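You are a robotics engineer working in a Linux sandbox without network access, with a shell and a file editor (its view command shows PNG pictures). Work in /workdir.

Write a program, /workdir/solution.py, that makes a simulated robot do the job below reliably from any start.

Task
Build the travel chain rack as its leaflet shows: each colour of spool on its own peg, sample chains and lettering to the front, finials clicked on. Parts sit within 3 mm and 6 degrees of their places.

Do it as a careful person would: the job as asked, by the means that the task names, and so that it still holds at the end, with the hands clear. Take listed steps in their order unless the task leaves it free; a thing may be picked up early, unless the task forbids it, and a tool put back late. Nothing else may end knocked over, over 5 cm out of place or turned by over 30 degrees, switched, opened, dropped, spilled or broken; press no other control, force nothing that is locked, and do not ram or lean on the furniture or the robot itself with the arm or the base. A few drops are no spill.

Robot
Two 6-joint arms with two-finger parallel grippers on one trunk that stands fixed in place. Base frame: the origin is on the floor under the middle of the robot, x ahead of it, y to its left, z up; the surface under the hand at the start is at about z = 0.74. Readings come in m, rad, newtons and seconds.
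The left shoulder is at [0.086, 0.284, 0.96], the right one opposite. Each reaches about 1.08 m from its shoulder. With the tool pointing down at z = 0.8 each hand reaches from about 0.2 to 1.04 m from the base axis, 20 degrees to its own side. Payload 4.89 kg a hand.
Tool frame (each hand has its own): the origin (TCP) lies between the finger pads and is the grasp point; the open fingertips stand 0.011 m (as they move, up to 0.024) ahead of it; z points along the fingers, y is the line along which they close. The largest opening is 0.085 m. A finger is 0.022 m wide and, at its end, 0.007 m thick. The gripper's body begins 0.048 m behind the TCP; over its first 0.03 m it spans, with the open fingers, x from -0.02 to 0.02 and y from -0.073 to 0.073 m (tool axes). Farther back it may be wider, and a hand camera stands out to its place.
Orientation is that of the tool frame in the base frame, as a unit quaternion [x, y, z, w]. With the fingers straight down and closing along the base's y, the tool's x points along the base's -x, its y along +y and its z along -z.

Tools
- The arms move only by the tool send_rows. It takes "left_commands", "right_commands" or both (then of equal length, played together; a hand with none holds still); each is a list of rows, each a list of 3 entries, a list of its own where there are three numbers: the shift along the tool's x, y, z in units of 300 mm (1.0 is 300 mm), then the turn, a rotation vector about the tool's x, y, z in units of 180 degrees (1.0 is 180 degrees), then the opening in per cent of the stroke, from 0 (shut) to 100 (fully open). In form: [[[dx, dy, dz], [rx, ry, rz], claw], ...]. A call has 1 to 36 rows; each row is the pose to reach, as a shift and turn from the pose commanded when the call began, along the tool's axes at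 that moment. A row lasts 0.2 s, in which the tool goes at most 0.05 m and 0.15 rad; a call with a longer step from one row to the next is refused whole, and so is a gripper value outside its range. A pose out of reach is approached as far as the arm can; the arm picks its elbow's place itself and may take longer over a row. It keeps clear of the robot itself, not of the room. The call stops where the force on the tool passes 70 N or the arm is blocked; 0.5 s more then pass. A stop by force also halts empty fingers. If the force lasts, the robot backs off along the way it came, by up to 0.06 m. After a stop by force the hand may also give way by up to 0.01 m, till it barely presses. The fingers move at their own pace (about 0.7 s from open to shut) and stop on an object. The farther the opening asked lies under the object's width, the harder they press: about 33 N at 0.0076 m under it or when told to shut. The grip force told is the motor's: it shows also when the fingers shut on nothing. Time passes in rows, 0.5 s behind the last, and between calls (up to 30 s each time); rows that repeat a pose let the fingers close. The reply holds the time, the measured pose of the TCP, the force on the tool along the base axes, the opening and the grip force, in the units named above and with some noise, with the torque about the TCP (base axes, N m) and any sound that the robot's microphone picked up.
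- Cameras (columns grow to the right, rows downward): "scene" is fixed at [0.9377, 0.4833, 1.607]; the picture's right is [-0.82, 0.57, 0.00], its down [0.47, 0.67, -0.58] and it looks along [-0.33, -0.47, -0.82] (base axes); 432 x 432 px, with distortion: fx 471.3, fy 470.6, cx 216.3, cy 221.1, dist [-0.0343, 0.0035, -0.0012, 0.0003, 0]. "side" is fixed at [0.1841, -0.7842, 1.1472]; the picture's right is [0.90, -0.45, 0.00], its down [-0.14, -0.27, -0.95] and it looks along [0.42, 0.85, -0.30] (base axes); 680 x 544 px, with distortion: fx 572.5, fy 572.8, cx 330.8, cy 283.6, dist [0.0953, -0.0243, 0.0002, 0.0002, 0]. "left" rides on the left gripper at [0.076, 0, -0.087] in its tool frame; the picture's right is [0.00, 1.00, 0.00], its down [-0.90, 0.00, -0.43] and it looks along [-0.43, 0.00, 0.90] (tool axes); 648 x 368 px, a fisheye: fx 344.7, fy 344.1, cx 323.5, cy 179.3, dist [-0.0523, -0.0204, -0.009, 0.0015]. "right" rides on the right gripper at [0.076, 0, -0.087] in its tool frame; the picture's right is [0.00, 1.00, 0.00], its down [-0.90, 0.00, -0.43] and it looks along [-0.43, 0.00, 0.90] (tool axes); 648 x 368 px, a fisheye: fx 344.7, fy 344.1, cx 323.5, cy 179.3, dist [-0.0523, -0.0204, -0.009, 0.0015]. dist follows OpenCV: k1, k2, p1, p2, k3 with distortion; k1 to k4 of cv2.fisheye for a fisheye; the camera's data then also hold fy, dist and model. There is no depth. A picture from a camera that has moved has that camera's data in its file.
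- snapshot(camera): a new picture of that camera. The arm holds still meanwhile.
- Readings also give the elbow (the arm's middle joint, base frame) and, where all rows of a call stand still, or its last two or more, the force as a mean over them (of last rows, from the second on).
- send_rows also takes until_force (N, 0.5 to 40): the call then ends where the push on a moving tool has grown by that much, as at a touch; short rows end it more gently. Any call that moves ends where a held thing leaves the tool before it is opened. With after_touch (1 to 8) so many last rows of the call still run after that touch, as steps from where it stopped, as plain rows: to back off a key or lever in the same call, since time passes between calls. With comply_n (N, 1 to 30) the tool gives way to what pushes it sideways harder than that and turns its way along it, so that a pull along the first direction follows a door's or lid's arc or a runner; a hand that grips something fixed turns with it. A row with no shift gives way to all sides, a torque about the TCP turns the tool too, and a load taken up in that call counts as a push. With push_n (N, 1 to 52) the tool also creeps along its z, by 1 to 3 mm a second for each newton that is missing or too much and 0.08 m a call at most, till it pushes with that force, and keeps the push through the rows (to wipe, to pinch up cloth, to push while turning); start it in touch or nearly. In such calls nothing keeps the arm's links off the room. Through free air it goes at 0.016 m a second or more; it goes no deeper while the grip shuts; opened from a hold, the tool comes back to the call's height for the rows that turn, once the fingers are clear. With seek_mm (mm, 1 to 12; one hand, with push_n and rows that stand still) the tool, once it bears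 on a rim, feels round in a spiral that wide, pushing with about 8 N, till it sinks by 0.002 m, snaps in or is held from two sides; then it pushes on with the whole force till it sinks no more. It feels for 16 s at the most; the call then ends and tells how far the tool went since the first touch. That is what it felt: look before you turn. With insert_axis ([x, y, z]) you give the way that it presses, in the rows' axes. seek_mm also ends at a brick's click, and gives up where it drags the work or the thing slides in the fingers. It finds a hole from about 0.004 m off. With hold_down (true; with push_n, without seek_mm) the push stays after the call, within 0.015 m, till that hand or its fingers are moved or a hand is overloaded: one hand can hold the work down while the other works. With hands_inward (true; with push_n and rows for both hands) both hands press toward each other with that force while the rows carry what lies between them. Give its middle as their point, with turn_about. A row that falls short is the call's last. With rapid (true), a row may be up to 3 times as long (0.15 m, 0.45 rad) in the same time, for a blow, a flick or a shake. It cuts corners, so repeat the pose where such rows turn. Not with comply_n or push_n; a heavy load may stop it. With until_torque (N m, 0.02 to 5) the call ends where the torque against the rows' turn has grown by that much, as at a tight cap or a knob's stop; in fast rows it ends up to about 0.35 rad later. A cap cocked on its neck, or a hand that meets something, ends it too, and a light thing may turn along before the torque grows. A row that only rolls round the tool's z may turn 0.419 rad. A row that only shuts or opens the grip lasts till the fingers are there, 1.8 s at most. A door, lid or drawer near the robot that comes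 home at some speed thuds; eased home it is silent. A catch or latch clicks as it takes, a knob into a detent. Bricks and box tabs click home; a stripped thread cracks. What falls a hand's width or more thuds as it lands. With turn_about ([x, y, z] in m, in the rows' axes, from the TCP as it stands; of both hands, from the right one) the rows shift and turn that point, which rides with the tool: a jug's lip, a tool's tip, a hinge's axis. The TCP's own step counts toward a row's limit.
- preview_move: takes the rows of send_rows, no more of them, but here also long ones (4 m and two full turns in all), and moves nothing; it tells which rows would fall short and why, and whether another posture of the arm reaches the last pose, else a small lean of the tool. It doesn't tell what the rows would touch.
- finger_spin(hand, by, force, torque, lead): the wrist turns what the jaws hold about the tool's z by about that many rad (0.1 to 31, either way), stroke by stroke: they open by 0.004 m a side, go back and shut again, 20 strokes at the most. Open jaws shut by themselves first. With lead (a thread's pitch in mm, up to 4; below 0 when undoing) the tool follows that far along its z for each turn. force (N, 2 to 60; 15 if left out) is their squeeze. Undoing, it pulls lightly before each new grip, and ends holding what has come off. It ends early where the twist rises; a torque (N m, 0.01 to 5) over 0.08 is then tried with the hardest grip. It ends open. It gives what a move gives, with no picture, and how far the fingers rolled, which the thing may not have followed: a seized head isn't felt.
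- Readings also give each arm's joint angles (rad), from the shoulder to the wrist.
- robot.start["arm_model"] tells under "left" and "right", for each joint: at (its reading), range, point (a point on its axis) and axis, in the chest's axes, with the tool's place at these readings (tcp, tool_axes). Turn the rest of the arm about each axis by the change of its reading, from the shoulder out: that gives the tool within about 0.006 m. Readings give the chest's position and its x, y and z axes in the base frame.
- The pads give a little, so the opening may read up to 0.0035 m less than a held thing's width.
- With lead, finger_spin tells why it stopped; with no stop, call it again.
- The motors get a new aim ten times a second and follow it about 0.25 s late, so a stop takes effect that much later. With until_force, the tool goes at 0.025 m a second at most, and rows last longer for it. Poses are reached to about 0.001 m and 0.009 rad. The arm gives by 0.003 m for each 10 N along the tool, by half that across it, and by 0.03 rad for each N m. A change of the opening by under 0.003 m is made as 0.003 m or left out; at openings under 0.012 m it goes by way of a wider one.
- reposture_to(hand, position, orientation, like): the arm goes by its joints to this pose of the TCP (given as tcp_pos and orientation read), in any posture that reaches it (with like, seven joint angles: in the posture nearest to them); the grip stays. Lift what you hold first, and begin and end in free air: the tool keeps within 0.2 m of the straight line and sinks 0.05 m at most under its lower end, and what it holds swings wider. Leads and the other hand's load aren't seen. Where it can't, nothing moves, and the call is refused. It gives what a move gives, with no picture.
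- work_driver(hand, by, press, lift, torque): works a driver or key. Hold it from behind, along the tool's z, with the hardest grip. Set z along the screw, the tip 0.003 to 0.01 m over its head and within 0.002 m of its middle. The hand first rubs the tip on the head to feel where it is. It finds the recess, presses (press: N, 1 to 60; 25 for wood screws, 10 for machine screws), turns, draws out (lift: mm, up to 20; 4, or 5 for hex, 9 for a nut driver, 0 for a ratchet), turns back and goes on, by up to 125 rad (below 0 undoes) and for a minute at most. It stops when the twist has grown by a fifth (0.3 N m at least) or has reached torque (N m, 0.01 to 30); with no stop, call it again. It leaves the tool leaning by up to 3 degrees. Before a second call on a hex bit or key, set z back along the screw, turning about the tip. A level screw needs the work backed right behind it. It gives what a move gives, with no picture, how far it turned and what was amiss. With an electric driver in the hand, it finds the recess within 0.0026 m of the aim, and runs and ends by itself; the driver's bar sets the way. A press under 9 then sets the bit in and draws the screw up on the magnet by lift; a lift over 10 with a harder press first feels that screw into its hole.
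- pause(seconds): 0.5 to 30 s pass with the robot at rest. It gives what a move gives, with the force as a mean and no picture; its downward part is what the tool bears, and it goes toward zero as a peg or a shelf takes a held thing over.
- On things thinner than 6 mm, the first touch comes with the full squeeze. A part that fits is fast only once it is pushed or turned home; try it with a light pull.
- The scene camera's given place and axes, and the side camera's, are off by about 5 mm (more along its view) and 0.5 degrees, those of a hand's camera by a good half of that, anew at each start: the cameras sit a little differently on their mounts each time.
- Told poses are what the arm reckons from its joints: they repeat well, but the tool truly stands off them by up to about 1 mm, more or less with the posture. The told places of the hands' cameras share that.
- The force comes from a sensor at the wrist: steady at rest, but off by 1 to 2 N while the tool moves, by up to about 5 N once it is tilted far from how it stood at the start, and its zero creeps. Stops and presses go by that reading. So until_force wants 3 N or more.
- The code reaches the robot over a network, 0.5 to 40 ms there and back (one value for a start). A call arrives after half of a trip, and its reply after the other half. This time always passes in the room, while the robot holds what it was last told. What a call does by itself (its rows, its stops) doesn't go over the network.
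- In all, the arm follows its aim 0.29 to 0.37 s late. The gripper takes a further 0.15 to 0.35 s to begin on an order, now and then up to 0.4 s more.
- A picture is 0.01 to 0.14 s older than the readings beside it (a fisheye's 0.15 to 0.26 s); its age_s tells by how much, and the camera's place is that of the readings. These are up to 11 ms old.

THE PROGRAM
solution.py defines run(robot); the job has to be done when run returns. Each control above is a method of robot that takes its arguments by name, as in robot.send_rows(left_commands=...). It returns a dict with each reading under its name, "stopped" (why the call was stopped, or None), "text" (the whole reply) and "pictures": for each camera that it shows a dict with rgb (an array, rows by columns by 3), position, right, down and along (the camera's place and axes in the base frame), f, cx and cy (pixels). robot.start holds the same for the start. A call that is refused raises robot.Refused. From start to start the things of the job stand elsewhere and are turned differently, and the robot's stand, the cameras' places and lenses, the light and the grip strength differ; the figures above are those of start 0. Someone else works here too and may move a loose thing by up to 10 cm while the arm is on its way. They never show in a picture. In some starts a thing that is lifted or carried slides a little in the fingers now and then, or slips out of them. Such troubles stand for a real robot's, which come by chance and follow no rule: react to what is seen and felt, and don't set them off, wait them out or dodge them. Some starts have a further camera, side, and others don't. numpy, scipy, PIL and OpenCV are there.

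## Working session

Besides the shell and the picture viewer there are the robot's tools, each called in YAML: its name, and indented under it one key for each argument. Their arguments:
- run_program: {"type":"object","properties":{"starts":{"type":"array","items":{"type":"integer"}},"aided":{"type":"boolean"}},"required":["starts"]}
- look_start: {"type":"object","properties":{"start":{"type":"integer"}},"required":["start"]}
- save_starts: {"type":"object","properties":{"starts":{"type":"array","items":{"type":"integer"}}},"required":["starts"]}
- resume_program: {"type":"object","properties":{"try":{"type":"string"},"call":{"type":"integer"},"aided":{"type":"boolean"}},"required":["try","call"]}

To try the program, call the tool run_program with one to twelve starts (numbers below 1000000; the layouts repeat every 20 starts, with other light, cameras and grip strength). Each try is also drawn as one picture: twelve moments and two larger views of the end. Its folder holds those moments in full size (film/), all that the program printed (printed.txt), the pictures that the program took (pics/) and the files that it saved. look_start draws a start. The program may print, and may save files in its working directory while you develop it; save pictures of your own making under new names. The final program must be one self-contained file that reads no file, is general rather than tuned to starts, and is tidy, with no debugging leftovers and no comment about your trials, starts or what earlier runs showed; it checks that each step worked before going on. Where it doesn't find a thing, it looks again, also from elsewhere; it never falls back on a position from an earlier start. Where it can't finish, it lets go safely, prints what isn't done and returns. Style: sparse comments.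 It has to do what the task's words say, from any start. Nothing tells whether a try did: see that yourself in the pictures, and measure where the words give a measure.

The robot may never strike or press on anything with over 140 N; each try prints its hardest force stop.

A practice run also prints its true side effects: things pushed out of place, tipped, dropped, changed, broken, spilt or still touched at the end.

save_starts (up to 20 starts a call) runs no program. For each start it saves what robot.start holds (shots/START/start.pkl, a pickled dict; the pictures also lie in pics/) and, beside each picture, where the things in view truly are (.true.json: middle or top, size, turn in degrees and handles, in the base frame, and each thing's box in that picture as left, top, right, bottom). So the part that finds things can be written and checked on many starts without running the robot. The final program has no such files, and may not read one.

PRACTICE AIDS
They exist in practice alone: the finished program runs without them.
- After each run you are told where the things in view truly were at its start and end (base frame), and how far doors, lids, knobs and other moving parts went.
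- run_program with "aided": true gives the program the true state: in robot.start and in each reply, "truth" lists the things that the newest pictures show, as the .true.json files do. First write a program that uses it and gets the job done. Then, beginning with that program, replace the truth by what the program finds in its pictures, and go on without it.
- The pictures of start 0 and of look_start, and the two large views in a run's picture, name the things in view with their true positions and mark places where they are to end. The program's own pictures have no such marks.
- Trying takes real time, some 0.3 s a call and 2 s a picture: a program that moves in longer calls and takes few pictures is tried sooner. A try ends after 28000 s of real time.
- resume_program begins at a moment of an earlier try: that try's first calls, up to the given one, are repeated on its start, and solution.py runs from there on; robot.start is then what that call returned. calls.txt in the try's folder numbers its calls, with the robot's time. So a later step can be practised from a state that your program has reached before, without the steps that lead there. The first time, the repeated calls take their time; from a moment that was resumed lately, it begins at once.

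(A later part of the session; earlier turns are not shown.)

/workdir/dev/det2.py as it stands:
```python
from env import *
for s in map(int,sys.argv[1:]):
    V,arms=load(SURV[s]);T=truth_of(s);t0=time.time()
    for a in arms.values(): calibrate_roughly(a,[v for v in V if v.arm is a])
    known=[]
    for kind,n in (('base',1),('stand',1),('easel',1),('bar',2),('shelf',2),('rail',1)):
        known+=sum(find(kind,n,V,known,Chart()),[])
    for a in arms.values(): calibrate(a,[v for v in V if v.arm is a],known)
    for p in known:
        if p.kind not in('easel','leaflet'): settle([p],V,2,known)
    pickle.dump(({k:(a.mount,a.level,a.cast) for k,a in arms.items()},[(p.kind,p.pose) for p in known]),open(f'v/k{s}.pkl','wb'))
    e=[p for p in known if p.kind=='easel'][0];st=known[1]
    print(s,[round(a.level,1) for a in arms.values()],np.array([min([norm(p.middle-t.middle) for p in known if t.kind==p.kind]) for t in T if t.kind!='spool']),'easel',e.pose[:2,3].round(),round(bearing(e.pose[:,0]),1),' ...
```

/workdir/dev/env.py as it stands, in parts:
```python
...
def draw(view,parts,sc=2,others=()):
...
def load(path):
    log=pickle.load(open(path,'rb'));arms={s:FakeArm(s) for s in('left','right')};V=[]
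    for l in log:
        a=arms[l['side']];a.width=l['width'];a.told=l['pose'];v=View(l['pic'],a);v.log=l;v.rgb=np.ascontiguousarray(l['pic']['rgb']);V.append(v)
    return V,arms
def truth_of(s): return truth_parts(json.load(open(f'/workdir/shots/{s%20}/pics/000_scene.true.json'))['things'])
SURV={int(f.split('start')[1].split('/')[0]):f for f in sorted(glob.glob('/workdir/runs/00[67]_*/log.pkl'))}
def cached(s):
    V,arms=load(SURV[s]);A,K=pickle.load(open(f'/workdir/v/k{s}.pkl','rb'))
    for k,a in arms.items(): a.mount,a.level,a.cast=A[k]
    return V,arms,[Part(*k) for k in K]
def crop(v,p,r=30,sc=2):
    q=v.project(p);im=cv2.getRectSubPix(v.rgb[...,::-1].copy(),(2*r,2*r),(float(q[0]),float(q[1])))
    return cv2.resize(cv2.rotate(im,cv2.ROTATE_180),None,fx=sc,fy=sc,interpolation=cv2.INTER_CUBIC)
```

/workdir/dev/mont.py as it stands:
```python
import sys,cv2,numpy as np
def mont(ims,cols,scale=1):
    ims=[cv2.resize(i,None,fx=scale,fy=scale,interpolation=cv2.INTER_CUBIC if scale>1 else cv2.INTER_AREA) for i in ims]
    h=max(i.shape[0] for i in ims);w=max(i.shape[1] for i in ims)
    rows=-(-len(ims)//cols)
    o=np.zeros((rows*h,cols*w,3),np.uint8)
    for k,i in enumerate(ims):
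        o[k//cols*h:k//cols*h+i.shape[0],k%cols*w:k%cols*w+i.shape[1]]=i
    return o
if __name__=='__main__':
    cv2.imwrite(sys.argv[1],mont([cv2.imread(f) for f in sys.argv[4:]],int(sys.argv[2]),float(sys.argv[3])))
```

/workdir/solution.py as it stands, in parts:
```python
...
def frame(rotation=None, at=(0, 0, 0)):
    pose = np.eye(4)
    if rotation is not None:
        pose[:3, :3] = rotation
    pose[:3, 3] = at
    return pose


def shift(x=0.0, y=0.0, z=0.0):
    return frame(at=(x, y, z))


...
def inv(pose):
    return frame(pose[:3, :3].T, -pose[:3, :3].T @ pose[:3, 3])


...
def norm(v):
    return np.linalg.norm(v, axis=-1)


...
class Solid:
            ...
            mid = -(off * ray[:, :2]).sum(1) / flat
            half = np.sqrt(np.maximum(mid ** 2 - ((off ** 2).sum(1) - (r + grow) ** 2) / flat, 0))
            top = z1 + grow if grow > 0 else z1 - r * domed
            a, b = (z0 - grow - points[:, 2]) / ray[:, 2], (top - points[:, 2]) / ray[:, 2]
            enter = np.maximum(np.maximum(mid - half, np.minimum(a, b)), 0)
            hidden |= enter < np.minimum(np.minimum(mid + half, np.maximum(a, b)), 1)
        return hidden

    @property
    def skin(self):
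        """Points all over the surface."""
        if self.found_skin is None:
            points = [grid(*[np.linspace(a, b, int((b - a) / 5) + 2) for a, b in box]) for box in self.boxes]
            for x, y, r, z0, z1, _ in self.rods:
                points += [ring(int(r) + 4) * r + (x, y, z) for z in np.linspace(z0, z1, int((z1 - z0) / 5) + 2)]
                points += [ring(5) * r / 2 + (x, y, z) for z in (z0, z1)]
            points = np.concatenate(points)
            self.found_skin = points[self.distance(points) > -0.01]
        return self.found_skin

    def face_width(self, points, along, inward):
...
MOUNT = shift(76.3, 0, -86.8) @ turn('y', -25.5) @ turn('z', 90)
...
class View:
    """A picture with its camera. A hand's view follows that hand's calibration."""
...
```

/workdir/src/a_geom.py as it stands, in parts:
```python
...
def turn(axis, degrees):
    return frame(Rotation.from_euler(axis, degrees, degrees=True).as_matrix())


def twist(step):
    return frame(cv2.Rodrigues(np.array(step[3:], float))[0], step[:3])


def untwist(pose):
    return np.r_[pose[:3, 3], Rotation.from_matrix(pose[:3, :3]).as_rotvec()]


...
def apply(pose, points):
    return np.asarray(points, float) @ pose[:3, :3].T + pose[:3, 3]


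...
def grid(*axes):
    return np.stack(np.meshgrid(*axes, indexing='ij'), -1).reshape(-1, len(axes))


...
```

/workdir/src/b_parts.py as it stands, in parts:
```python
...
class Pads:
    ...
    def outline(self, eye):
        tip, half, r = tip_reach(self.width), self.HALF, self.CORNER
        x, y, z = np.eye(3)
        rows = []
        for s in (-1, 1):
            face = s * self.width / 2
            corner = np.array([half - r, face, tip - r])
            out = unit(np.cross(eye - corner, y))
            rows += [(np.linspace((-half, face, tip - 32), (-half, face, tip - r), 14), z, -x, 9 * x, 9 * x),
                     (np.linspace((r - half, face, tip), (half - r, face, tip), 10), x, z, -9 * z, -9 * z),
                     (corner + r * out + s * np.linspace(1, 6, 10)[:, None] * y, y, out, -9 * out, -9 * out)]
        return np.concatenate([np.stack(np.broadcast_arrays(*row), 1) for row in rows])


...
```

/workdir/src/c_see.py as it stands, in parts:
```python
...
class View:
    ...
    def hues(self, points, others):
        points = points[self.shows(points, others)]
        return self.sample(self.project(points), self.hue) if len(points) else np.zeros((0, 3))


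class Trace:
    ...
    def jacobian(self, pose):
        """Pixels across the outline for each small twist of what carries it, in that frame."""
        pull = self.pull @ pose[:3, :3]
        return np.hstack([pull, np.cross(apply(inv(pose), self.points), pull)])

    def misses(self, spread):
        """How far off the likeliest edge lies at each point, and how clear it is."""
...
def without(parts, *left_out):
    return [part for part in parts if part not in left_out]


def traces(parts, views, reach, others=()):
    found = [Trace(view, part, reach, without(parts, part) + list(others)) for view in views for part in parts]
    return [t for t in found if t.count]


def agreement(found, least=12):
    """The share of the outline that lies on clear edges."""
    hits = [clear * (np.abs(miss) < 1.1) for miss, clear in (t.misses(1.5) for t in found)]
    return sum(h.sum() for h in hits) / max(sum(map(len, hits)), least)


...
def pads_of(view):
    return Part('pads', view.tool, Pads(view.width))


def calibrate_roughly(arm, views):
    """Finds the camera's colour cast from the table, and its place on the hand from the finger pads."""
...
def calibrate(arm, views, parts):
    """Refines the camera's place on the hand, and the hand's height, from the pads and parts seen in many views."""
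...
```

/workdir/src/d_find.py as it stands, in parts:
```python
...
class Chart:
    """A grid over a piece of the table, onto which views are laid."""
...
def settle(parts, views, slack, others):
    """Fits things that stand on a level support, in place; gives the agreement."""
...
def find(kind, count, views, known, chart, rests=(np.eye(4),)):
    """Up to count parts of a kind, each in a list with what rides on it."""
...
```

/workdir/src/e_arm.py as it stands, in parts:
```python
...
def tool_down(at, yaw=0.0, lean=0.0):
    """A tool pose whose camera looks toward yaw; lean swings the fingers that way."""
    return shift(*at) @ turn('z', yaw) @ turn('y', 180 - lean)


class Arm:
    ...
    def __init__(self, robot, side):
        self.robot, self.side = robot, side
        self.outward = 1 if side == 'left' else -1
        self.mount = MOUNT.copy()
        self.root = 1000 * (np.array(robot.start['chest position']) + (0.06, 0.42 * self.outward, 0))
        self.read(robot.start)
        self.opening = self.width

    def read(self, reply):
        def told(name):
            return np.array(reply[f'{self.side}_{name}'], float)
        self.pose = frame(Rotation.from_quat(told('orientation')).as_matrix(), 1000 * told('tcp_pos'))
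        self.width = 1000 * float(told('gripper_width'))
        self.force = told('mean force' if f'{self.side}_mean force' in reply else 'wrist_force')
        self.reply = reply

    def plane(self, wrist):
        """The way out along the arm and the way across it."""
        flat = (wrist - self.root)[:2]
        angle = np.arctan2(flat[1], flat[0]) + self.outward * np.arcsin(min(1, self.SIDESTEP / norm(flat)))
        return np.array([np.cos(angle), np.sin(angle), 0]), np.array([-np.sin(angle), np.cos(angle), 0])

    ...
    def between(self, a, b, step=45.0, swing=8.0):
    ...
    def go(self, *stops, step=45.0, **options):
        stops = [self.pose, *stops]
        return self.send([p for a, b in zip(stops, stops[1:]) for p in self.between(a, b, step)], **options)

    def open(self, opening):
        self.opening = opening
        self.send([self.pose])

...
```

View /workdir/v/a.png

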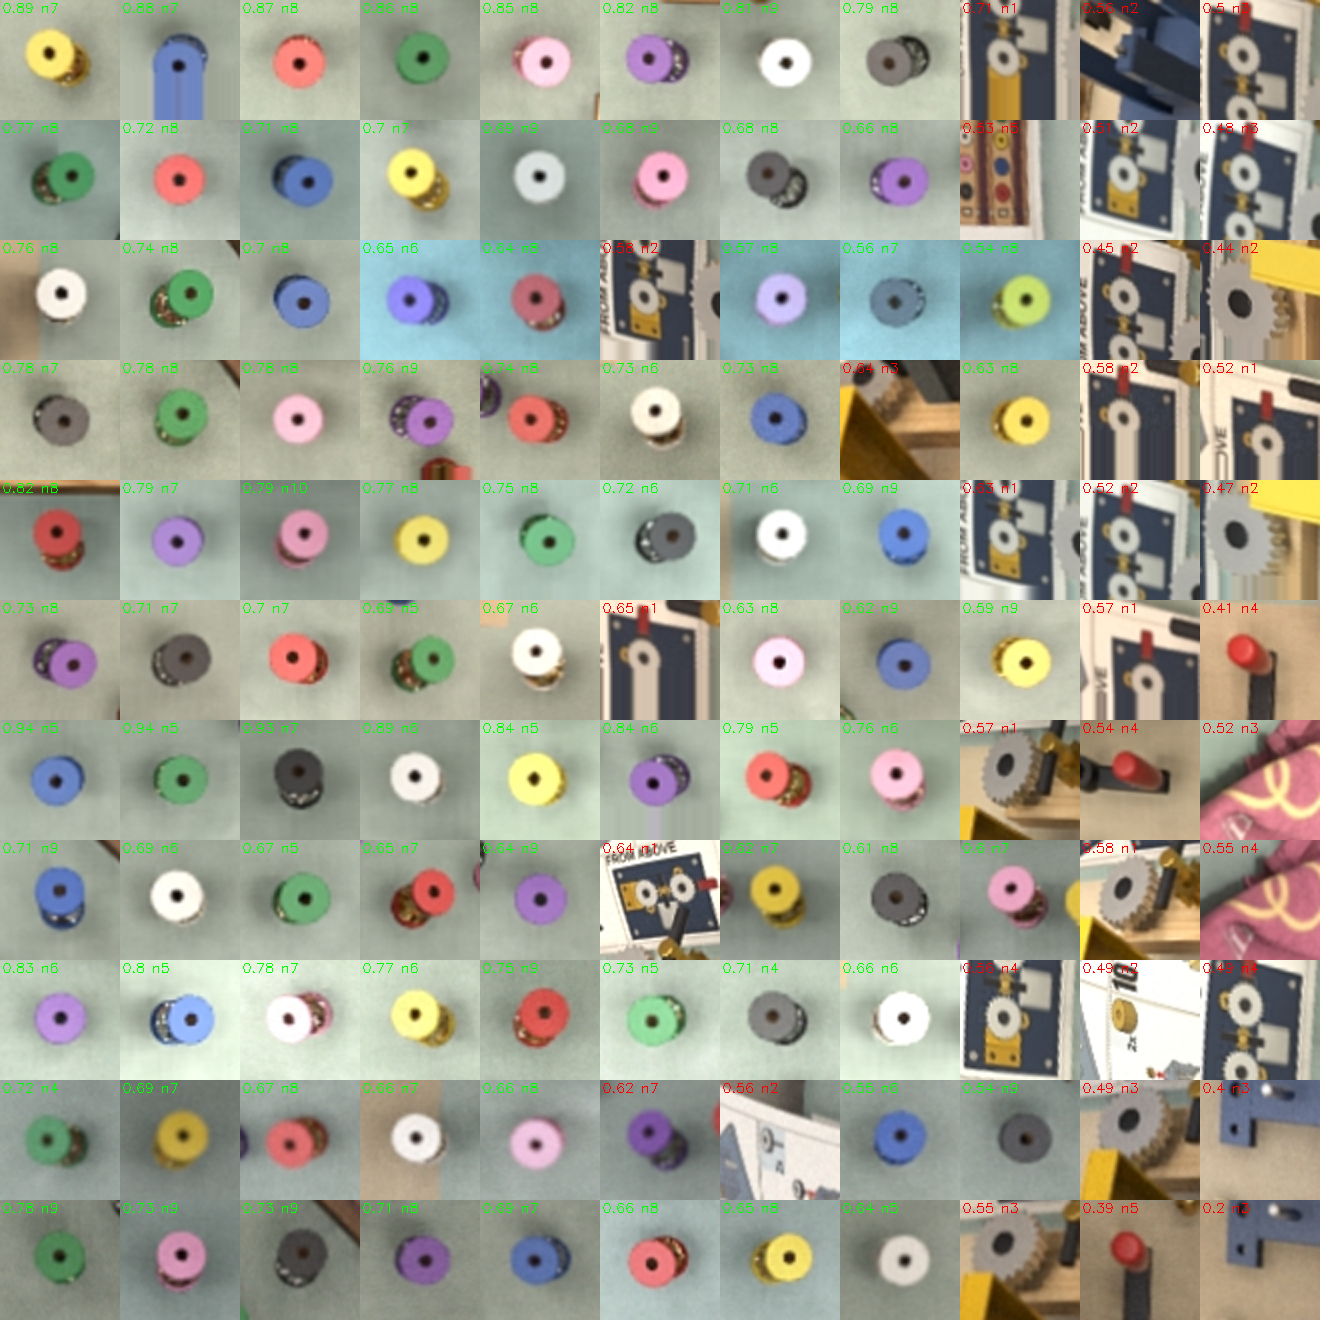

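View /workdir/v/b.png

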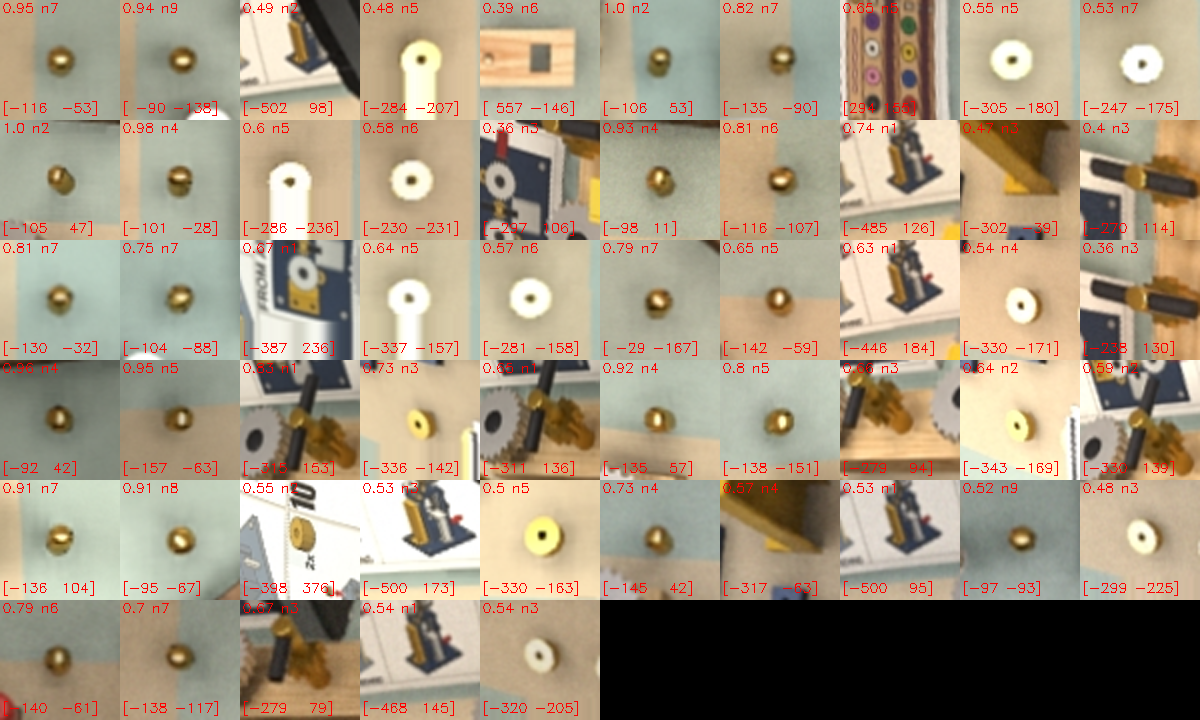

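```bash
cd /workdir && export OMP_NUM_THREADS=1 && cat > dev/cal3.py <<'E'
from env import *
for s in map(int,sys.argv[1:]):
    V,arms,K=cached(s);T=truth_of(s);O=[k for k in K if k.kind in('stand','sign','easel','leaflet')]
    for v in V:
        pic=v.log['pic'];m0=v.arm.mount.copy();v.arm.level=0
        for reach,spread in ((8,5),(6,4),(4,2.5),(3,1.5),(3,1.5)):
            A=np.diag(np.r_[[5.]*3,[.01]*3]**-2);b=np.zeros(6)
            for t in traces(T,[v],reach,O):
                m,c=t.misses(spread);w=c/(1+(m*2.5/spread)**2);J=-t.jacobian(v.pose);A+=J.T@(J*w[:,None]);b+=J.T@(w*m)
            v.arm.mount=v.arm.mount@twist(np.linalg.solve(A,b))
        print(s,v.arm.side[0],round(pic['age_s'],2),untwist(inv(MOUNT)@v.arm.mount)*[1,1,1,57,57,57],'ag',round(agreement(traces(T,[v],3,O)),2),'told',apply(inv(v.tool),1000*np.array(pic['position'])),untwist(inv(v.tool)@v.log['pose'])[3:]*57)
        v.arm.mount=m0
E
python dev/cal3.py 18 16; cat runs/007_start18/calls.txt | cut -c1-150 | head -8
```

```text
18 l 0.21 [-1.1   2.19 -1.83 -0.05  0.13 -0.32] ag 0.93 told [ 75.85   0.65 -85.58] [-0.03 -0.01 -0.  ]
18 l 0.22 [-0.99  2.48 -2.06 -0.13  0.24  0.34] ag 0.9 told [ 75.75  -0.48 -86.08] [0.01 0.01 0.15]
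18 l 0.22 [-2.81  1.39 -1.25 -0.25  0.15  0.25] ag 0.88 told [ 76.5   -0.93 -86.06] [ 0.04  0.07 -0.05]
18 l 0.23 [-1.87  2.1  -1.2  -0.26  0.11 -0.34] ag 0.91 told [ 75.38  -0.51 -86.35] [ 0.05 -0.05  0.05]
18 r 0.21 [ 2.92 -2.31 -0.26 -0.24 -0.43  0.76] ag 0.93 told [ 76.22  -0.53 -85.48] [-0.01  0.06 -0.05]
18 r 0.22 [ 0.49 -1.16  1.12 -0.52 -0.13  0.48] ag 0.89 told [ 75.65   0.59 -85.45] [ 0.07 -0.05  0.09]
18 r 0.21 [ 1.67 -0.62  1.06 -0.66 -0.25  0.6 ] ag 0.87 told [ 75.9    0.53 -86.07] [-0.03  0.02  0.03]
18 r 0.2 [ 1.8  -0.5   0.99 -0.33  0.15  0.69] ag 0.9 told [ 76.01   0.05 -85.49] [0.01 0.01 0.03]
18 r 0.23 [ 1.41 -3.8   0.17 -0.21 -0.07  0.75] ag 0.9 told [ 75.65   0.35 -85.46] [-0.03  0.07  0.07]
18 r 0.22 [ 3.69 -0.7  -1.55  0.15 -0.64  0.59] ag 0.93 told [ 75.9    0.4  -85.65] [0.07 0.08 0.03]
18 r 0.22 [ 0.94 -0.04  0.52 -0.37  0.21  0.35] ag 0.93 told [ 76.63   0.45 -85.66] [-0.05 -0.04 -0.  ]
16 l 0.24 [-0.96  1.54 11.83  0.09 -0.11 -0.49] ag 0.93 told [ 77.29  -0.28 -85.65] [ 0.03 -0.02  0.06]
16 l 0.23 [-0.26  1.85 10.78  0.27 -0.13  0.35] ag 0.93 told [ 77.08   0.74 -85.75] [-0.01  0.04  0.08]
16 l 0.22 [-1.58  1.85 11.29  0.08 -0.07  0.34] ag 0.91 told [ 76.15   1.15 -86.02] [ 0.06 -0.02  0.03]
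16 l 0.21 [-1.47  2.63 10.45  0.09  0.08 -0.34] ag 0.97 told [ 76.69   0.93 -85.74] [-0.07 -0.09  0.01]
16 r 0.22 [ 1.83  0.43  3.6  -0.12  0.23 -0.01] ag 0.95 told [ 76.56   0.29 -85.43] [0.04 0.01 0.02]
16 r 0.21 [ 1.77  2.23  4.3  -0.07  0.23 -0.4 ] ag 0.91 told [ 76.46   0.18 -85.3 ] [-0.   -0.06  0.13]
16 r 0.2 [-0.76  6.5   2.12  0.35  0.59 -0.15] ag 0.92 told [ 76.19  -0.16 -85.28] [-0.05  0.03  0.03]
16 r 0.2 [ 3.41  5.29  3.5   0.44  0.37 -0.14] ag 0.94 told [ 76.45  -0.32 -85.41] [-0.04 -0.07  0.02]
16 r 0.22 [ 1.75  0.36  4.14  0.24  0.34 -0.12] ag 0.94 told [ 76.27  -0.16 -85.2 ] [-0.06 -0.01  0.02]
16 r 0.21 [ 1.27  0.96  2.8   0.42  0.19 -0.16] ag 0.95 told [ 76.62  -0.15 -85.23] [0.06 0.06 0.05]
16 r 0.21 [ 1.06  1.58  4.   -0.16  0.36 -0.69] ag 0.92 told [ 75.74  -0.11 -85.62] [ 0.08 -0.02  0.02]
1 3.4 s send_rows
2 3.4 s snapshot
3 6.5 s send_rows
4 6.6 s snapshot
5 8.7 s send_rows
6 8.7 s snapshot
7 10.8 s send_rows
8 10.9 s snapshot
```

```bash
cd /workdir && export OMP_NUM_THREADS=1 && python - <<'E'
p='src/e_arm.py';s=open(p).read()
s=s.replace("self.mount = MOUNT.copy()","self.mount, self.level, self.cast = MOUNT.copy(), 0.0, None")
s=s.replace("""        self.pose = frame(Rotation.from_quat(told('orientation')).as_matrix(), 1000 * told('tcp_pos'))
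""","""        self.told = frame(Rotation.from_quat(told('orientation')).as_matrix(), 1000 * told('tcp_pos'))
""")
s=s.replace("""    def plane(self""","""    @property
    def pose(self):
        return shift(z=self.level) @ self.told

    def plane(self""")
s=s.replace("for p in self.between(a, b, step)], **options)","for p in self.between(a, b, step)] + stops[-1:] * 3, **options)")
open(p,'w').write(s)
E
cat src/[a-e]*.py > solution.py; cat >> solution.py <<'E'
def run(robot):
    import pickle,time
    L,R=Arm(robot,'left'),Arm(robot,'right')
    log=[];truth={}
    def snap(A,tag):
        r=robot.snapshot(camera=A.side);p=r['pictures'][A.side]
        log.append(dict(tag=tag,pic=p,pose=A.pose,width=A.width,side=A.side));return View(p,A)
    V=[]
    for A,tour in ((L,[(680,380,1070,-90,0),(690,300,1070,0,-5),(600,230,1060,50,-5),(480,280,1050,0,-15)]),
        (R,[(700,-200,1060,90,0),(650,-60,1060,0,-10),(480,-30,1050,0,-15),(430,-270,1050,0,-15),(600,-330,1050,0,-15),(790,-330,1070,0,0),(760,-220,1070,-90,-10)])):
        A.opening=85.3
        for k,(x,y,z,yaw,lean) in enumerate(tour):
            T=tool_down((x,y,z),yaw,lean)
            A.go(*([shift(z=max(0,1060-A.pose[2,3]))@A.pose] if k==0 else []),T)
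            V.append(snap(A,'survey'))
        if A is L: A.go(tool_down((330,620,1100)))
    calibrate_roughly(R,V[4:])
    c=min([g[0].middle for g in find('shelf',2,V[4:],[],Chart((300,-550),(1000,50)))],key=lambda m:norm(m[:2]-(520,-250)))
    if c[0]<720 and c[1]<-80:
        R.go(tool_down((c[0],c[1],1000),-120))
        for k,yaw in enumerate((-120,-30,60,150,60,-30,-120)):
            R.opening=85.3 if k<4 else (40,25,12)[k-4]
            R.go(tool_down((c[0],c[1],825),yaw));snap(R,'close')
    pickle.dump(log,open('log.pkl','wb'))
E
```

```text
(no output)
```

run_program:
  starts: [1,5,9,15,16,18]

```text
start 1: the program ran to its end; ended at 64 s after 38 calls; force stops 0; side effects: none; picture: runs/008_start1/film.png
truly, at the start (base frame, m): travel rack base middle [0.693, -0.04, 0.75], turned 1.0 degrees; stepped plywood cheek middle [0.703, 0.21, 0.849], turned -90.0 degrees; stepped plywood cheek middle [0.702, 0.15, 0.849], turned -90.0 degrees; peg shelf middle [0.402, -0.181, 0.758], turned 92.0 degrees; velvet sample bar middle [0.753, -0.277, 0.766], turned -99.0 degrees; peg shelf middle [0.607, -0.284, 0.758], turned -97.0 degrees; velvet sample bar middle [0.815, -0.289, 0.766], turned -87.0 degrees; red painted spool middle [0.542, -0.016, 0.762], turned 89.0 degrees; blue painted spool middle [0.488, 0.093, 0.762], turned 113.0 degrees; yellow painted spool middle [0.512, -0.164, 0.762], turned 127.0 degrees; green painted spool middle [0.433, 0.042, 0.762], turned 82.0 degrees; black painted spool middle [0.483, 0.018, 0.762], turned -116.0 degrees; pink painted spool middle [0.507, -0.109, 0.762], turned -40.0 degrees; white painted spool middle [0.482, 0.293, 0.762], turned -14.0 degrees; purple painted spool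 middle [0.484, -0.035, 0.762], turned 108.0 degrees; grooved top rail middle [0.672, -0.292, 0.747], turned -88.0 degrees
truly, at the end (base frame, m): travel rack base middle [0.693, -0.04, 0.75], turned 1.0 degrees; stepped plywood cheek middle [0.703, 0.21, 0.849], turned -90.0 degrees; stepped plywood cheek middle [0.702, 0.15, 0.849], turned -90.0 degrees; peg shelf middle [0.402, -0.181, 0.758], turned 92.0 degrees; velvet sample bar middle [0.753, -0.277, 0.766], turned -99.0 degrees; peg shelf middle [0.607, -0.284, 0.758], turned -97.0 degrees; velvet sample bar middle [0.815, -0.289, 0.766], turned -87.0 degrees; red painted spool middle [0.542, -0.016, 0.762], turned 89.0 degrees; blue painted spool middle [0.488, 0.093, 0.762], turned 113.0 degrees; yellow painted spool middle [0.512, -0.164, 0.762], turned 127.0 degrees; green painted spool middle [0.433, 0.042, 0.762], turned 82.0 degrees; black painted spool middle [0.483, 0.018, 0.762], turned -116.0 degrees; pink painted spool middle [0.507, -0.109, 0.762], turned -40.0 degrees; white painted spool middle [0.482, 0.293, 0.762], turned -14.0 degrees; purple painted spool middle [0.484, -0.035, 0.762], turned 108.0 degrees; grooved top rail middle [0.672, -0.292, 0.747], turned -88.0 degrees

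start 5: the program ran to its end; ended at 65 s after 38 calls; force stops 0; side effects: none; picture: runs/008_start5/film.png
truly, at the start (base frame, m): travel rack base middle [0.731, 0.01, 0.75], turned -78.0 degrees; stepped plywood cheek middle [0.772, 0.262, 0.849], turned -89.0 degrees; stepped plywood cheek middle [0.773, 0.202, 0.849], turned -89.0 degrees; peg shelf middle [0.414, -0.129, 0.758], turned 90.0 degrees; velvet sample bar middle [0.755, -0.25, 0.766], turned 95.0 degrees; peg shelf middle [0.594, -0.262, 0.758], turned -81.0 degrees; velvet sample bar middle [0.832, -0.24, 0.766], turned -94.0 degrees; red painted spool middle [0.519, 0.04, 0.762], turned -52.0 degrees; blue painted spool middle [0.466, 0.215, 0.762], turned 69.0 degrees; yellow painted spool middle [0.575, 0.027, 0.762], turned 84.0 degrees; green painted spool middle [0.592, 0.26, 0.762], turned 59.0 degrees; black painted spool middle [0.478, 0.109, 0.762], turned 119.0 degrees; pink painted spool middle [0.547, -0.1, 0.762], turned -161.0 degrees; white painted spool middle [0.538, 0.289, 0.762], turned 94.0 degrees; purple painted spool middle [0.533, 0.143, 0.762], turned -36.0 degrees; grooved top rail middle [0.666, -0.312, 0.747], turned 93.0 degrees
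truly, at the end (base frame, m): travel rack base middle [0.731, 0.01, 0.75], turned -78.0 degrees; stepped plywood cheek middle [0.772, 0.262, 0.849], turned -89.0 degrees; stepped plywood cheek middle [0.773, 0.202, 0.849], turned -89.0 degrees; peg shelf middle [0.414, -0.129, 0.758], turned 90.0 degrees; velvet sample bar middle [0.755, -0.25, 0.766], turned 95.0 degrees; peg shelf middle [0.594, -0.262, 0.758], turned -81.0 degrees; velvet sample bar middle [0.832, -0.24, 0.766], turned -94.0 degrees; red painted spool middle [0.519, 0.04, 0.762], turned -52.0 degrees; blue painted spool middle [0.466, 0.215, 0.762], turned 69.0 degrees; yellow painted spool middle [0.575, 0.027, 0.762], turned 84.0 degrees; green painted spool middle [0.592, 0.26, 0.762], turned 59.0 degrees; black painted spool middle [0.478, 0.109, 0.762], turned 119.0 degrees; pink painted spool middle [0.547, -0.1, 0.762], turned -161.0 degrees; white painted spool middle [0.538, 0.289, 0.762], turned 94.0 degrees; purple painted spool middle [0.533, 0.143, 0.762], turned -36.0 degrees; grooved top rail middle [0.666, -0.312, 0.747], turned 93.0 degrees

start 9: the program ran to its end; ended at 67 s after 38 calls; force stops 0; side effects: none; picture: runs/008_start9/film.png
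truly, at the start (base frame, m): travel rack base middle [0.762, 0.006, 0.75], turned -99.0 degrees; stepped plywood cheek middle [0.816, 0.255, 0.849], turned -82.0 degrees; stepped plywood cheek middle [0.824, 0.195, 0.849], turned -82.0 degrees; peg shelf middle [0.471, -0.194, 0.758], turned 89.0 degrees; velvet sample bar middle [0.809, -0.284, 0.766], turned -95.0 degrees; peg shelf middle [0.577, -0.359, 0.758], turned -109.0 degrees; velvet sample bar middle [0.963, -0.295, 0.766], turned -37.0 degrees; red painted spool middle [0.614, 0.015, 0.762], turned 117.0 degrees; blue painted spool middle [0.552, 0.148, 0.762], turned -127.0 degrees; yellow painted spool middle [0.561, -0.131, 0.762], turned 20.0 degrees; green painted spool middle [0.495, 0.143, 0.762], turned 85.0 degrees; black painted spool middle [0.622, 0.16, 0.762], turned 65.0 degrees; pink painted spool middle [0.568, -0.054, 0.762], turned 106.0 degrees; white painted spool middle [0.538, 0.33, 0.762], turned 44.0 degrees; purple painted spool middle [0.603, 0.084, 0.762], turned 118.0 degrees; grooved top rail middle [0.76, -0.243, 0.747], turned -87.0 degrees
truly, at the end (base frame, m): travel rack base middle [0.762, 0.006, 0.75], turned -99.0 degrees; stepped plywood cheek middle [0.816, 0.255, 0.849], turned -82.0 degrees; stepped plywood cheek middle [0.824, 0.195, 0.849], turned -82.0 degrees; peg shelf middle [0.471, -0.194, 0.758], turned 89.0 degrees; velvet sample bar middle [0.809, -0.284, 0.766], turned -95.0 degrees; peg shelf middle [0.577, -0.359, 0.758], turned -109.0 degrees; velvet sample bar middle [0.963, -0.295, 0.766], turned -37.0 degrees; red painted spool middle [0.614, 0.015, 0.762], turned 117.0 degrees; blue painted spool middle [0.552, 0.148, 0.762], turned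 -127.0 degrees; yellow painted spool middle [0.561, -0.131, 0.762], turned 20.0 degrees; green painted spool middle [0.495, 0.143, 0.762], turned 85.0 degrees; black painted spool middle [0.622, 0.16, 0.762], turned 65.0 degrees; pink painted spool middle [0.568, -0.054, 0.762], turned 106.0 degrees; white painted spool middle [0.538, 0.33, 0.762], turned 44.0 degrees; purple painted spool middle [0.603, 0.084, 0.762], turned 118.0 degrees; grooved top rail middle [0.76, -0.243, 0.747], turned -87.0 degrees

start 15: the program ran to its end; ended at 67 s after 38 calls; force stops 0; side effects: none; picture: runs/008_start15/film.png
truly, at the start (base frame, m): travel rack base middle [0.799, -0.1, 0.75], turned -93.0 degrees; stepped plywood cheek middle [0.838, 0.159, 0.849], turned -89.0 degrees; stepped plywood cheek middle [0.839, 0.099, 0.849], turned -89.0 degrees; peg shelf middle [0.622, -0.388, 0.758], turned 116.0 degrees; velvet sample bar middle [0.837, -0.44, 0.766], turned -87.0 degrees; peg shelf middle [0.727, -0.361, 0.758], turned -90.0 degrees; velvet sample bar middle [1.037, -0.394, 0.766], turned 16.0 degrees; red painted spool middle [0.605, -0.062, 0.762], turned 66.0 degrees; blue painted spool middle [0.586, 0.107, 0.762], turned 90.0 degrees; yellow painted spool middle [0.598, -0.184, 0.762], turned 96.0 degrees; green painted spool middle [0.66, 0.132, 0.762], turned 67.0 degrees; black painted spool middle [0.67, 0.064, 0.762], turned 89.0 degrees; pink painted spool middle [0.654, -0.108, 0.762], turned 86.0 degrees; white painted spool middle [0.571, 0.21, 0.762], turned 76.0 degrees; purple painted spool middle [0.59, -0.123, 0.762], turned -97.0 degrees; grooved top rail middle [0.793, -0.386, 0.747], turned -88.0 degrees
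truly, at the end (base frame, m): travel rack base middle [0.799, -0.1, 0.75], turned -93.0 degrees; stepped plywood cheek middle [0.838, 0.159, 0.849], turned -89.0 degrees; stepped plywood cheek middle [0.839, 0.099, 0.849], turned -89.0 degrees; peg shelf middle [0.622, -0.388, 0.758], turned 116.0 degrees; velvet sample bar middle [0.837, -0.44, 0.766], turned -87.0 degrees; peg shelf middle [0.727, -0.361, 0.758], turned -90.0 degrees; velvet sample bar middle [1.037, -0.394, 0.766], turned 16.0 degrees; red painted spool middle [0.605, -0.062, 0.762], turned 66.0 degrees; blue painted spool middle [0.586, 0.107, 0.762], turned 90.0 degrees; yellow painted spool middle [0.598, -0.184, 0.762], turned 96.0 degrees; green painted spool middle [0.66, 0.132, 0.762], turned 67.0 degrees; black painted spool middle [0.67, 0.064, 0.762], turned 89.0 degrees; pink painted spool middle [0.654, -0.108, 0.762], turned 86.0 degrees; white painted spool middle [0.571, 0.21, 0.762], turned 76.0 degrees; purple painted spool middle [0.59, -0.123, 0.762], turned -97.0 degrees; grooved top rail middle [0.793, -0.386, 0.747], turned -88.0 degrees

start 16: the program ran to its end; ended at 67 s after 38 calls; force stops 0; side effects: none; picture: runs/008_start16/film.png
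truly, at the start (base frame, m): travel rack base middle [0.791, -0.039, 0.75], turned 92.0 degrees; stepped plywood cheek middle [0.865, 0.204, 0.849], turned -95.0 degrees; stepped plywood cheek middle [0.859, 0.145, 0.849], turned -95.0 degrees; peg shelf middle [0.669, -0.29, 0.758], turned -82.0 degrees; velvet sample bar middle [0.84, -0.29, 0.766], turned -94.0 degrees; peg shelf middle [0.564, -0.269, 0.758], turned -97.0 degrees; velvet sample bar middle [0.921, -0.243, 0.766], turned -84.0 degrees; red painted spool middle [0.65, -0.018, 0.762], turned -60.0 degrees; blue painted spool middle [0.564, 0.132, 0.762], turned 14.0 degrees; yellow painted spool middle [0.63, -0.13, 0.762], turned 86.0 degrees; green painted spool middle [0.688, 0.154, 0.762], turned 97.0 degrees; black painted spool middle [0.583, -0.023, 0.762], turned 120.0 degrees; pink painted spool middle [0.623, -0.079, 0.762], turned 78.0 degrees; white painted spool middle [0.682, 0.292, 0.762], turned 66.0 degrees; purple painted spool middle [0.604, 0.043, 0.762], turned 101.0 degrees; grooved top rail middle [0.746, -0.33, 0.747], turned -90.0 degrees
truly, at the end (base frame, m): travel rack base middle [0.791, -0.039, 0.75], turned 92.0 degrees; stepped plywood cheek middle [0.865, 0.204, 0.849], turned -95.0 degrees; stepped plywood cheek middle [0.859, 0.145, 0.849], turned -95.0 degrees; peg shelf middle [0.669, -0.29, 0.758], turned -82.0 degrees; velvet sample bar middle [0.84, -0.29, 0.766], turned -94.0 degrees; peg shelf middle [0.564, -0.269, 0.758], turned -97.0 degrees; velvet sample bar middle [0.921, -0.243, 0.766], turned -84.0 degrees; red painted spool middle [0.65, -0.018, 0.762], turned -60.0 degrees; blue painted spool middle [0.564, 0.132, 0.762], turned 14.0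 degrees; yellow painted spool middle [0.63, -0.13, 0.762], turned 86.0 degrees; green painted spool middle [0.688, 0.154, 0.762], turned 97.0 degrees; black painted spool middle [0.583, -0.023, 0.762], turned 120.0 degrees; pink painted spool middle [0.623, -0.079, 0.762], turned 78.0 degrees; white painted spool middle [0.682, 0.292, 0.762], turned 66.0 degrees; purple painted spool middle [0.604, 0.043, 0.762], turned 101.0 degrees; grooved top rail middle [0.746, -0.33, 0.747], turned -90.0 degrees

start 18: the program ran to its end; ended at 68 s after 38 calls; force stops 0; side effects: none; picture: runs/008_start18/film.png
truly, at the start (base frame, m): travel rack base middle [0.695, 0.011, 0.75], turned -94.0 degrees; stepped plywood cheek middle [0.744, 0.236, 0.849], turned -97.0 degrees; stepped plywood cheek middle [0.736, 0.176, 0.849], turned -97.0 degrees; peg shelf middle [0.579, -0.255, 0.758], turned -92.0 degrees; velvet sample bar middle [0.751, -0.276, 0.766], turned -104.0 degrees; peg shelf middle [0.48, -0.27, 0.758], turned 74.0 degrees; velvet sample bar middle [0.817, -0.185, 0.766], turned -93.0 degrees; red painted spool middle [0.541, 0.04, 0.762], turned 88.0 degrees; blue painted spool middle [0.471, 0.261, 0.762], turned 80.0 degrees; yellow painted spool middle [0.491, -0.074, 0.762], turned 40.0 degrees; green painted spool middle [0.455, 0.088, 0.762], turned -158.0 degrees; black painted spool middle [0.576, 0.158, 0.762], turned 97.0 degrees; pink painted spool middle [0.553, -0.026, 0.762], turned 31.0 degrees; white painted spool middle [0.645, 0.363, 0.762], turned 101.0 degrees; purple painted spool middle [0.534, 0.091, 0.762], turned 95.0 degrees; grooved top rail middle [0.682, -0.278, 0.747], turned -89.0 degrees
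truly, at the end (base frame, m): travel rack base middle [0.695, 0.011, 0.75], turned -94.0 degrees; stepped plywood cheek middle [0.744, 0.236, 0.849], turned -97.0 degrees; stepped plywood cheek middle [0.736, 0.176, 0.849], turned -97.0 degrees; peg shelf middle [0.579, -0.255, 0.758], turned -92.0 degrees; velvet sample bar middle [0.751, -0.276, 0.766], turned -104.0 degrees; peg shelf middle [0.48, -0.27, 0.758], turned 74.0 degrees; velvet sample bar middle [0.817, -0.185, 0.766], turned -93.0 degrees; red painted spool middle [0.541, 0.04, 0.762], turned 88.0 degrees; blue painted spool middle [0.471, 0.261, 0.762], turned 80.0 degrees; yellow painted spool middle [0.491, -0.074, 0.762], turned 40.0 degrees; green painted spool middle [0.455, 0.088, 0.762], turned -158.0 degrees; black painted spool middle [0.576, 0.158, 0.762], turned 97.0 degrees; pink painted spool middle [0.553, -0.026, 0.762], turned 31.0 degrees; white painted spool middle [0.645, 0.363, 0.762], turned 101.0 degrees; purple painted spool middle [0.534, 0.091, 0.762], turned 95.0 degrees; grooved top rail middle [0.682, -0.278, 0.747], turned -89.0 degrees
```

```bash
cd /workdir && export OMP_NUM_THREADS=1 && sed -i 's/00\[67\]_/00[678]_/' dev/env.py && python dev/cal3.py 18 | cut -c1-75; cat > dev/cal4.py <<'E'
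from env import *
# mount from objects alone (survey + close views), then where the pads appear
for s in (1,5,9,15,16,18):
    V,arms=load(SURV[s]);T=truth_of(s);arm=arms['right'];V=V[4:]
    calibrate_roughly(arm,V[:7]);calibrate(arm,V[:7],T);m0=arm.mount.copy();l0=arm.level
    for p in T: settle([p],V[:7],2,T)
    off=np.zeros(3)
    for reach,spread in ((8,5),(6,4),(4,2.5),(3,1.5),(3,1.5),(3,1.5)):
        A=np.diag(np.r_[[5.]*3,[.01]*3,3,3,3,.01]**-2);b=np.zeros(10)
        for v in V:
            close=v.log['tag']=='close'
            for t in traces([p.at(shift(*off*close)@p.pose) for p in T],[v],reach):
                m,c=t.misses(spread);w=c/(1+(m*2.5/spread)**2);J=np.c_[-t.jacobian(v.pose),-t.pull[:,2],t.pull*close];A+=J.T@(J*w[:,None]);b+=J.T@(w*m)
        st=np.linalg.solve(A,b);arm.mount=arm.mount@twist(st[:6]);arm.level+=st[6];off+=st[7:]
    d=[untwist(inv(v.tool)@fit([pads_of(v)],[v],v.tool,(3,3,5 if v.width>80 else 0,0,0,0))[0]@v.tool)[:3] for v in V]
    print(s,'lvl',round(l0,1),round(arm.level,1),'dm',untwist(inv(m0)@arm.mount)*[1,1,1,57,57,57],'off',off[:2],'pad',np.median(d[:11],0),*[x[:2] for x in d[11:]])
cv2.imwrite('v/a.png',mont([draw(v,T,1,T) for v in V[7:13]],3))
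E
python dev/cal4.py
```

```text
18 l 0.23 [-0.81  2.05 -1.95 -0.01  0.13 -0.11] ag 0.93 told [ 75.93   0.94
18 l 0.23 [-1.31  3.15 -2.2   0.01  0.22 -0.06] ag 0.9 told [ 75.64  -0.3  
18 l 0.23 [-2.57  1.46 -1.83 -0.14  0.27 -0.15] ag 0.88 told [ 76.36  -0.97
18 l 0.23 [-1.49  1.37 -1.2  -0.12  0.15 -0.09] ag 0.92 told [ 75.6   -0.45
18 r 0.21 [ 2.58 -2.02 -0.38 -0.2  -0.32  0.57] ag 0.92 told [ 76.39  -0.34
18 r 0.22 [ 1.3  -1.48  0.62 -0.43 -0.16  0.67] ag 0.89 told [ 76.11   0.21
18 r 0.22 [ 2.13 -1.64  0.5  -0.51 -0.16  0.62] ag 0.87 told [ 75.74   0.56
18 r 0.23 [ 1.45 -0.37  0.9  -0.27 -0.14  0.6 ] ag 0.92 told [ 75.63   0.34
18 r 0.21 [ 1.13 -1.88  1.41 -0.39 -0.14  0.66] ag 0.91 told [ 75.66   0.36
18 r 0.21 [ 3.93  0.4  -0.03 -0.13 -0.58  0.61] ag 0.91 told [ 75.98   0.2 
18 r 0.23 [ 0.87  0.26 -0.21 -0.31  0.15  0.8 ] ag 0.92 told [ 76.41   0.41
18 r 0.22 [ 3.16 -2.9  -0.29 -0.56 -0.33  0.63] ag 0.89 told [ 76.83   0.11
18 r 0.23 [ 2.08 -2.39  0.68 -0.57 -0.19  0.62] ag 0.93 told [ 76.31   0.66
18 r 0.23 [ 1.5  -0.55 -0.42  0.07 -0.13  0.63] ag 0.94 told [ 75.76  -0.06
18 r 0.21 [ 2.25 -1.9  -0.04 -0.04 -0.08  0.7 ] ag 0.91 told [ 76.54  -0.16
18 r 0.22 [ 1.44 -0.72 -0.46  0.11 -0.13  0.67] ag 0.95 told [ 76.1   -0.15
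18 r 0.22 [ 2.   -2.35  0.7  -0.58 -0.23  0.65] ag 0.95 told [ 76.22   0.33
18 r 0.23 [ 3.63 -2.82 -0.29 -0.68 -0.38  0.52] ag 0.9 told [ 76.74   0.21 
1 lvl 0.0 -1.0 dm [ 0.09  0.22 -0.82 -0.01 -0.01  0.01] off [ 0.26 -0.16] pad [ 0.14  0.06 -0.87] [-0.42  0.06] [-0.3   0.03] [-0.33  0.09]
5 lvl 0.6 -1.0 dm [ 0.07  0.04 -1.21 -0.06  0.01 -0.01] off [0.1  0.29] pad [ 0.37  0.08 -1.19] [-0.27  0.08] [-0.26  0.07] [-0.18  0.04]
9 lvl -0.1 -0.6 dm [ 0.06 -0.32 -0.48 -0.06 -0.01 -0.02] off [ 0.56 -0.07] pad [ 0.42  0.04 -0.4 ] [ 0.24 -0.05] [0.13 0.01] [0.05 0.  ]
15 lvl 0.7 0.6 dm [ 0.1  -0.76  0.17 -0.1  -0.04 -0.01] off [0.04 0.33] pad [0.46 0.03 0.33] [0.56 0.03] [0.72 0.01] [0.7  0.07]
16 lvl 0.2 -1.0 dm [-0.08 -0.23 -0.84 -0.07  0.03  0.02] off [-0.05  0.2 ] pad [ 0.46 -0.04 -0.76] [-0.03 -0.06] [-0.07 -0.06] [-0.19 -0.03]
18 lvl 1.6 1.9 dm [ 0.22 -1.59  1.14 -0.22 -0.04  0.03] off [0.81 0.16] pad [0.61 0.13 1.36] [1.38 0.14] [1.5  0.15] [1.54 0.19]
```

```bash
cd /workdir && export OMP_NUM_THREADS=1 && python - <<'E'
p='src/b_parts.py';s=open(p).read()
s=s.replace("face = s * self.width / 2","face = s * (self.width / 2 + 0.2)")
open(p,'w').write(s)
E
python dev/det2.py 1 2 4 9 10 12 > v/o1.txt & python dev/det2.py 5 13 15 16 17 18 3 > v/o2.txt; wait; cat v/o1.txt v/o2.txt | sed 's/np.float64//g' | cut -c1-85
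cat > dev/det4.py <<'E'
from env import *
rows={};ims=[]
for s in SURV:
    V,arms,K=cached(s);T=truth_of(s);K+=[t for t in T if t.kind=='spool']
    for p in K:
        if p.kind in('bar','base'):
            t=min(T,key=lambda t:norm(t.middle-p.middle))
            if t.pose[:3,0]@p.pose[:3,0]<0: p.pose=p.pose@turn('z',180)
        if p.kind=='base':
            l=[np.median(np.concatenate([v.hues(apply(p.pose,grid((-90,90),sg*np.arange(18,31,3),[21])),without(K,p)) for v in V])[:,2]) for sg in(-1,1)]
            rows.setdefault('base',[]).append(l[0]-l[1])
        if p.kind in('bar','sign'):
            for v in V:
                e=apply(inv(p.pose),v.eye);sg=np.sign(e[1]);steep=abs(e[1])/norm(e)
                pts=grid(np.arange(-75,76,1.5),[sg*7],np.arange(16,41,4)) if p.kind=='bar' else grid(np.arange(-36,37,1.5),[sg*2.5],np.arange(16,41,3))
                pts=apply(p.pose,pts);h=v.hues(pts,without(K,p))
                if len(h)>0.5*len(pts) and steep>.3 and norm(e)<560:
                    m=np.percentile(h,[5,95],axis=0);m=m[1]-m[0]
                    rows.setdefault((p.kind,int(sg)),[]).append(m)
                    if p.kind=='sign' and sg>0 or len(ims)<30 and np.random.rand()<.2: ims.append(crop(v,p.middle,80,1))
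print(np.array(rows.pop('base')))
for k,r in rows.items(): print(k,len(r));print(np.percentile(r,[0,10,50,90,100],axis=0).T)
cv2.imwrite('v/a.png',mont(ims,10))
E
python dev/det4.py
```

```text
1 [(0.6), (-0.4)] [0.56 0.71 0.76 1.29 0.28 0.4  0.1  0.83] easel [854. -41.] -89.7 s
2 [(-0.1), (1.1)] [0.5  0.46 0.45 0.71 1.49 2.64 1.96 1.39] easel [891.  95.] -92.7 s
4 [(0.1), (0.9)] [0.72 1.57 1.67 0.86 1.31 0.61 0.84 0.9 ] easel [934. -24.] -84.4 st
9 [(1.3), (-1.0)] [0.38 0.45 0.41 0.59 0.09 0.52 0.63 0.41] easel [923.   9.] -90.0 s
10 [(1.5), (-0.0)] [1.15 1.01 1.2  0.1  0.98 0.96 1.49 0.43] easel [816.  78.] -89.5 
12 [(1.9), (0.5)] [0.47 0.67 0.9  0.93 0.52 1.06 0.8  0.29] easel [864.  79.] -90.3 s
5 [(1.2), (-0.5)] [0.14 0.23 0.27 0.91 0.32 0.87 0.07 0.42] easel [873.  10.] -90.4 s
13 [(1.7), (0.9)] [1.13 0.72 1.16 1.82 1.28 0.65 0.61 0.56] easel [891. -42.] -92.1 s
15 [(1.1), (-0.4)] [1.25 0.56 0.07 0.96 1.09 0.97 1.67 1.38] easel [958. -34.] -87.0 
16 [(0.4), (-0.7)] [0.37 0.61 0.84 0.82 0.87 0.48 1.06 0.69] easel [969. -53.] -90.6 
17 [(2.7), (1.0)] [1.53 0.92 0.74 1.42 0.56 1.93 1.92 1.71] easel [792. -98.] -89.7 s
18 [(1.3), (-0.1)] [2.27 1.41 1.1  1.25 1.63 0.67 2.15 1.68] easel [862.  31.] -88.2 
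3 [(-1.2), (1.0)] [1.08 0.84 1.06 1.51 0.51 1.54 0.82 1.56] easel [871.  10.] -89.7 s
[0.98 1.04 1.12 1.23 0.84 1.22 1.13 0.77 0.94 1.08 0.78 0.76 1.15]
('sign', -1) 21
[[0.04 0.05 0.07 0.08 0.1 ]
 [0.02 0.02 0.03 0.04 0.05]
 [0.36 0.37 0.44 0.53 0.56]]
('bar', 1) 20
[[0.03 0.04 0.06 0.08 0.11]
 [0.02 0.03 0.06 0.08 0.09]
 [0.1  0.15 0.2  0.24 0.33]]
('bar', -1) 34
[[0.11 0.13 0.17 0.27 0.43]
 [0.15 0.17 0.2  0.3  0.44]
 [0.23 0.26 0.37 0.55 0.72]]
```

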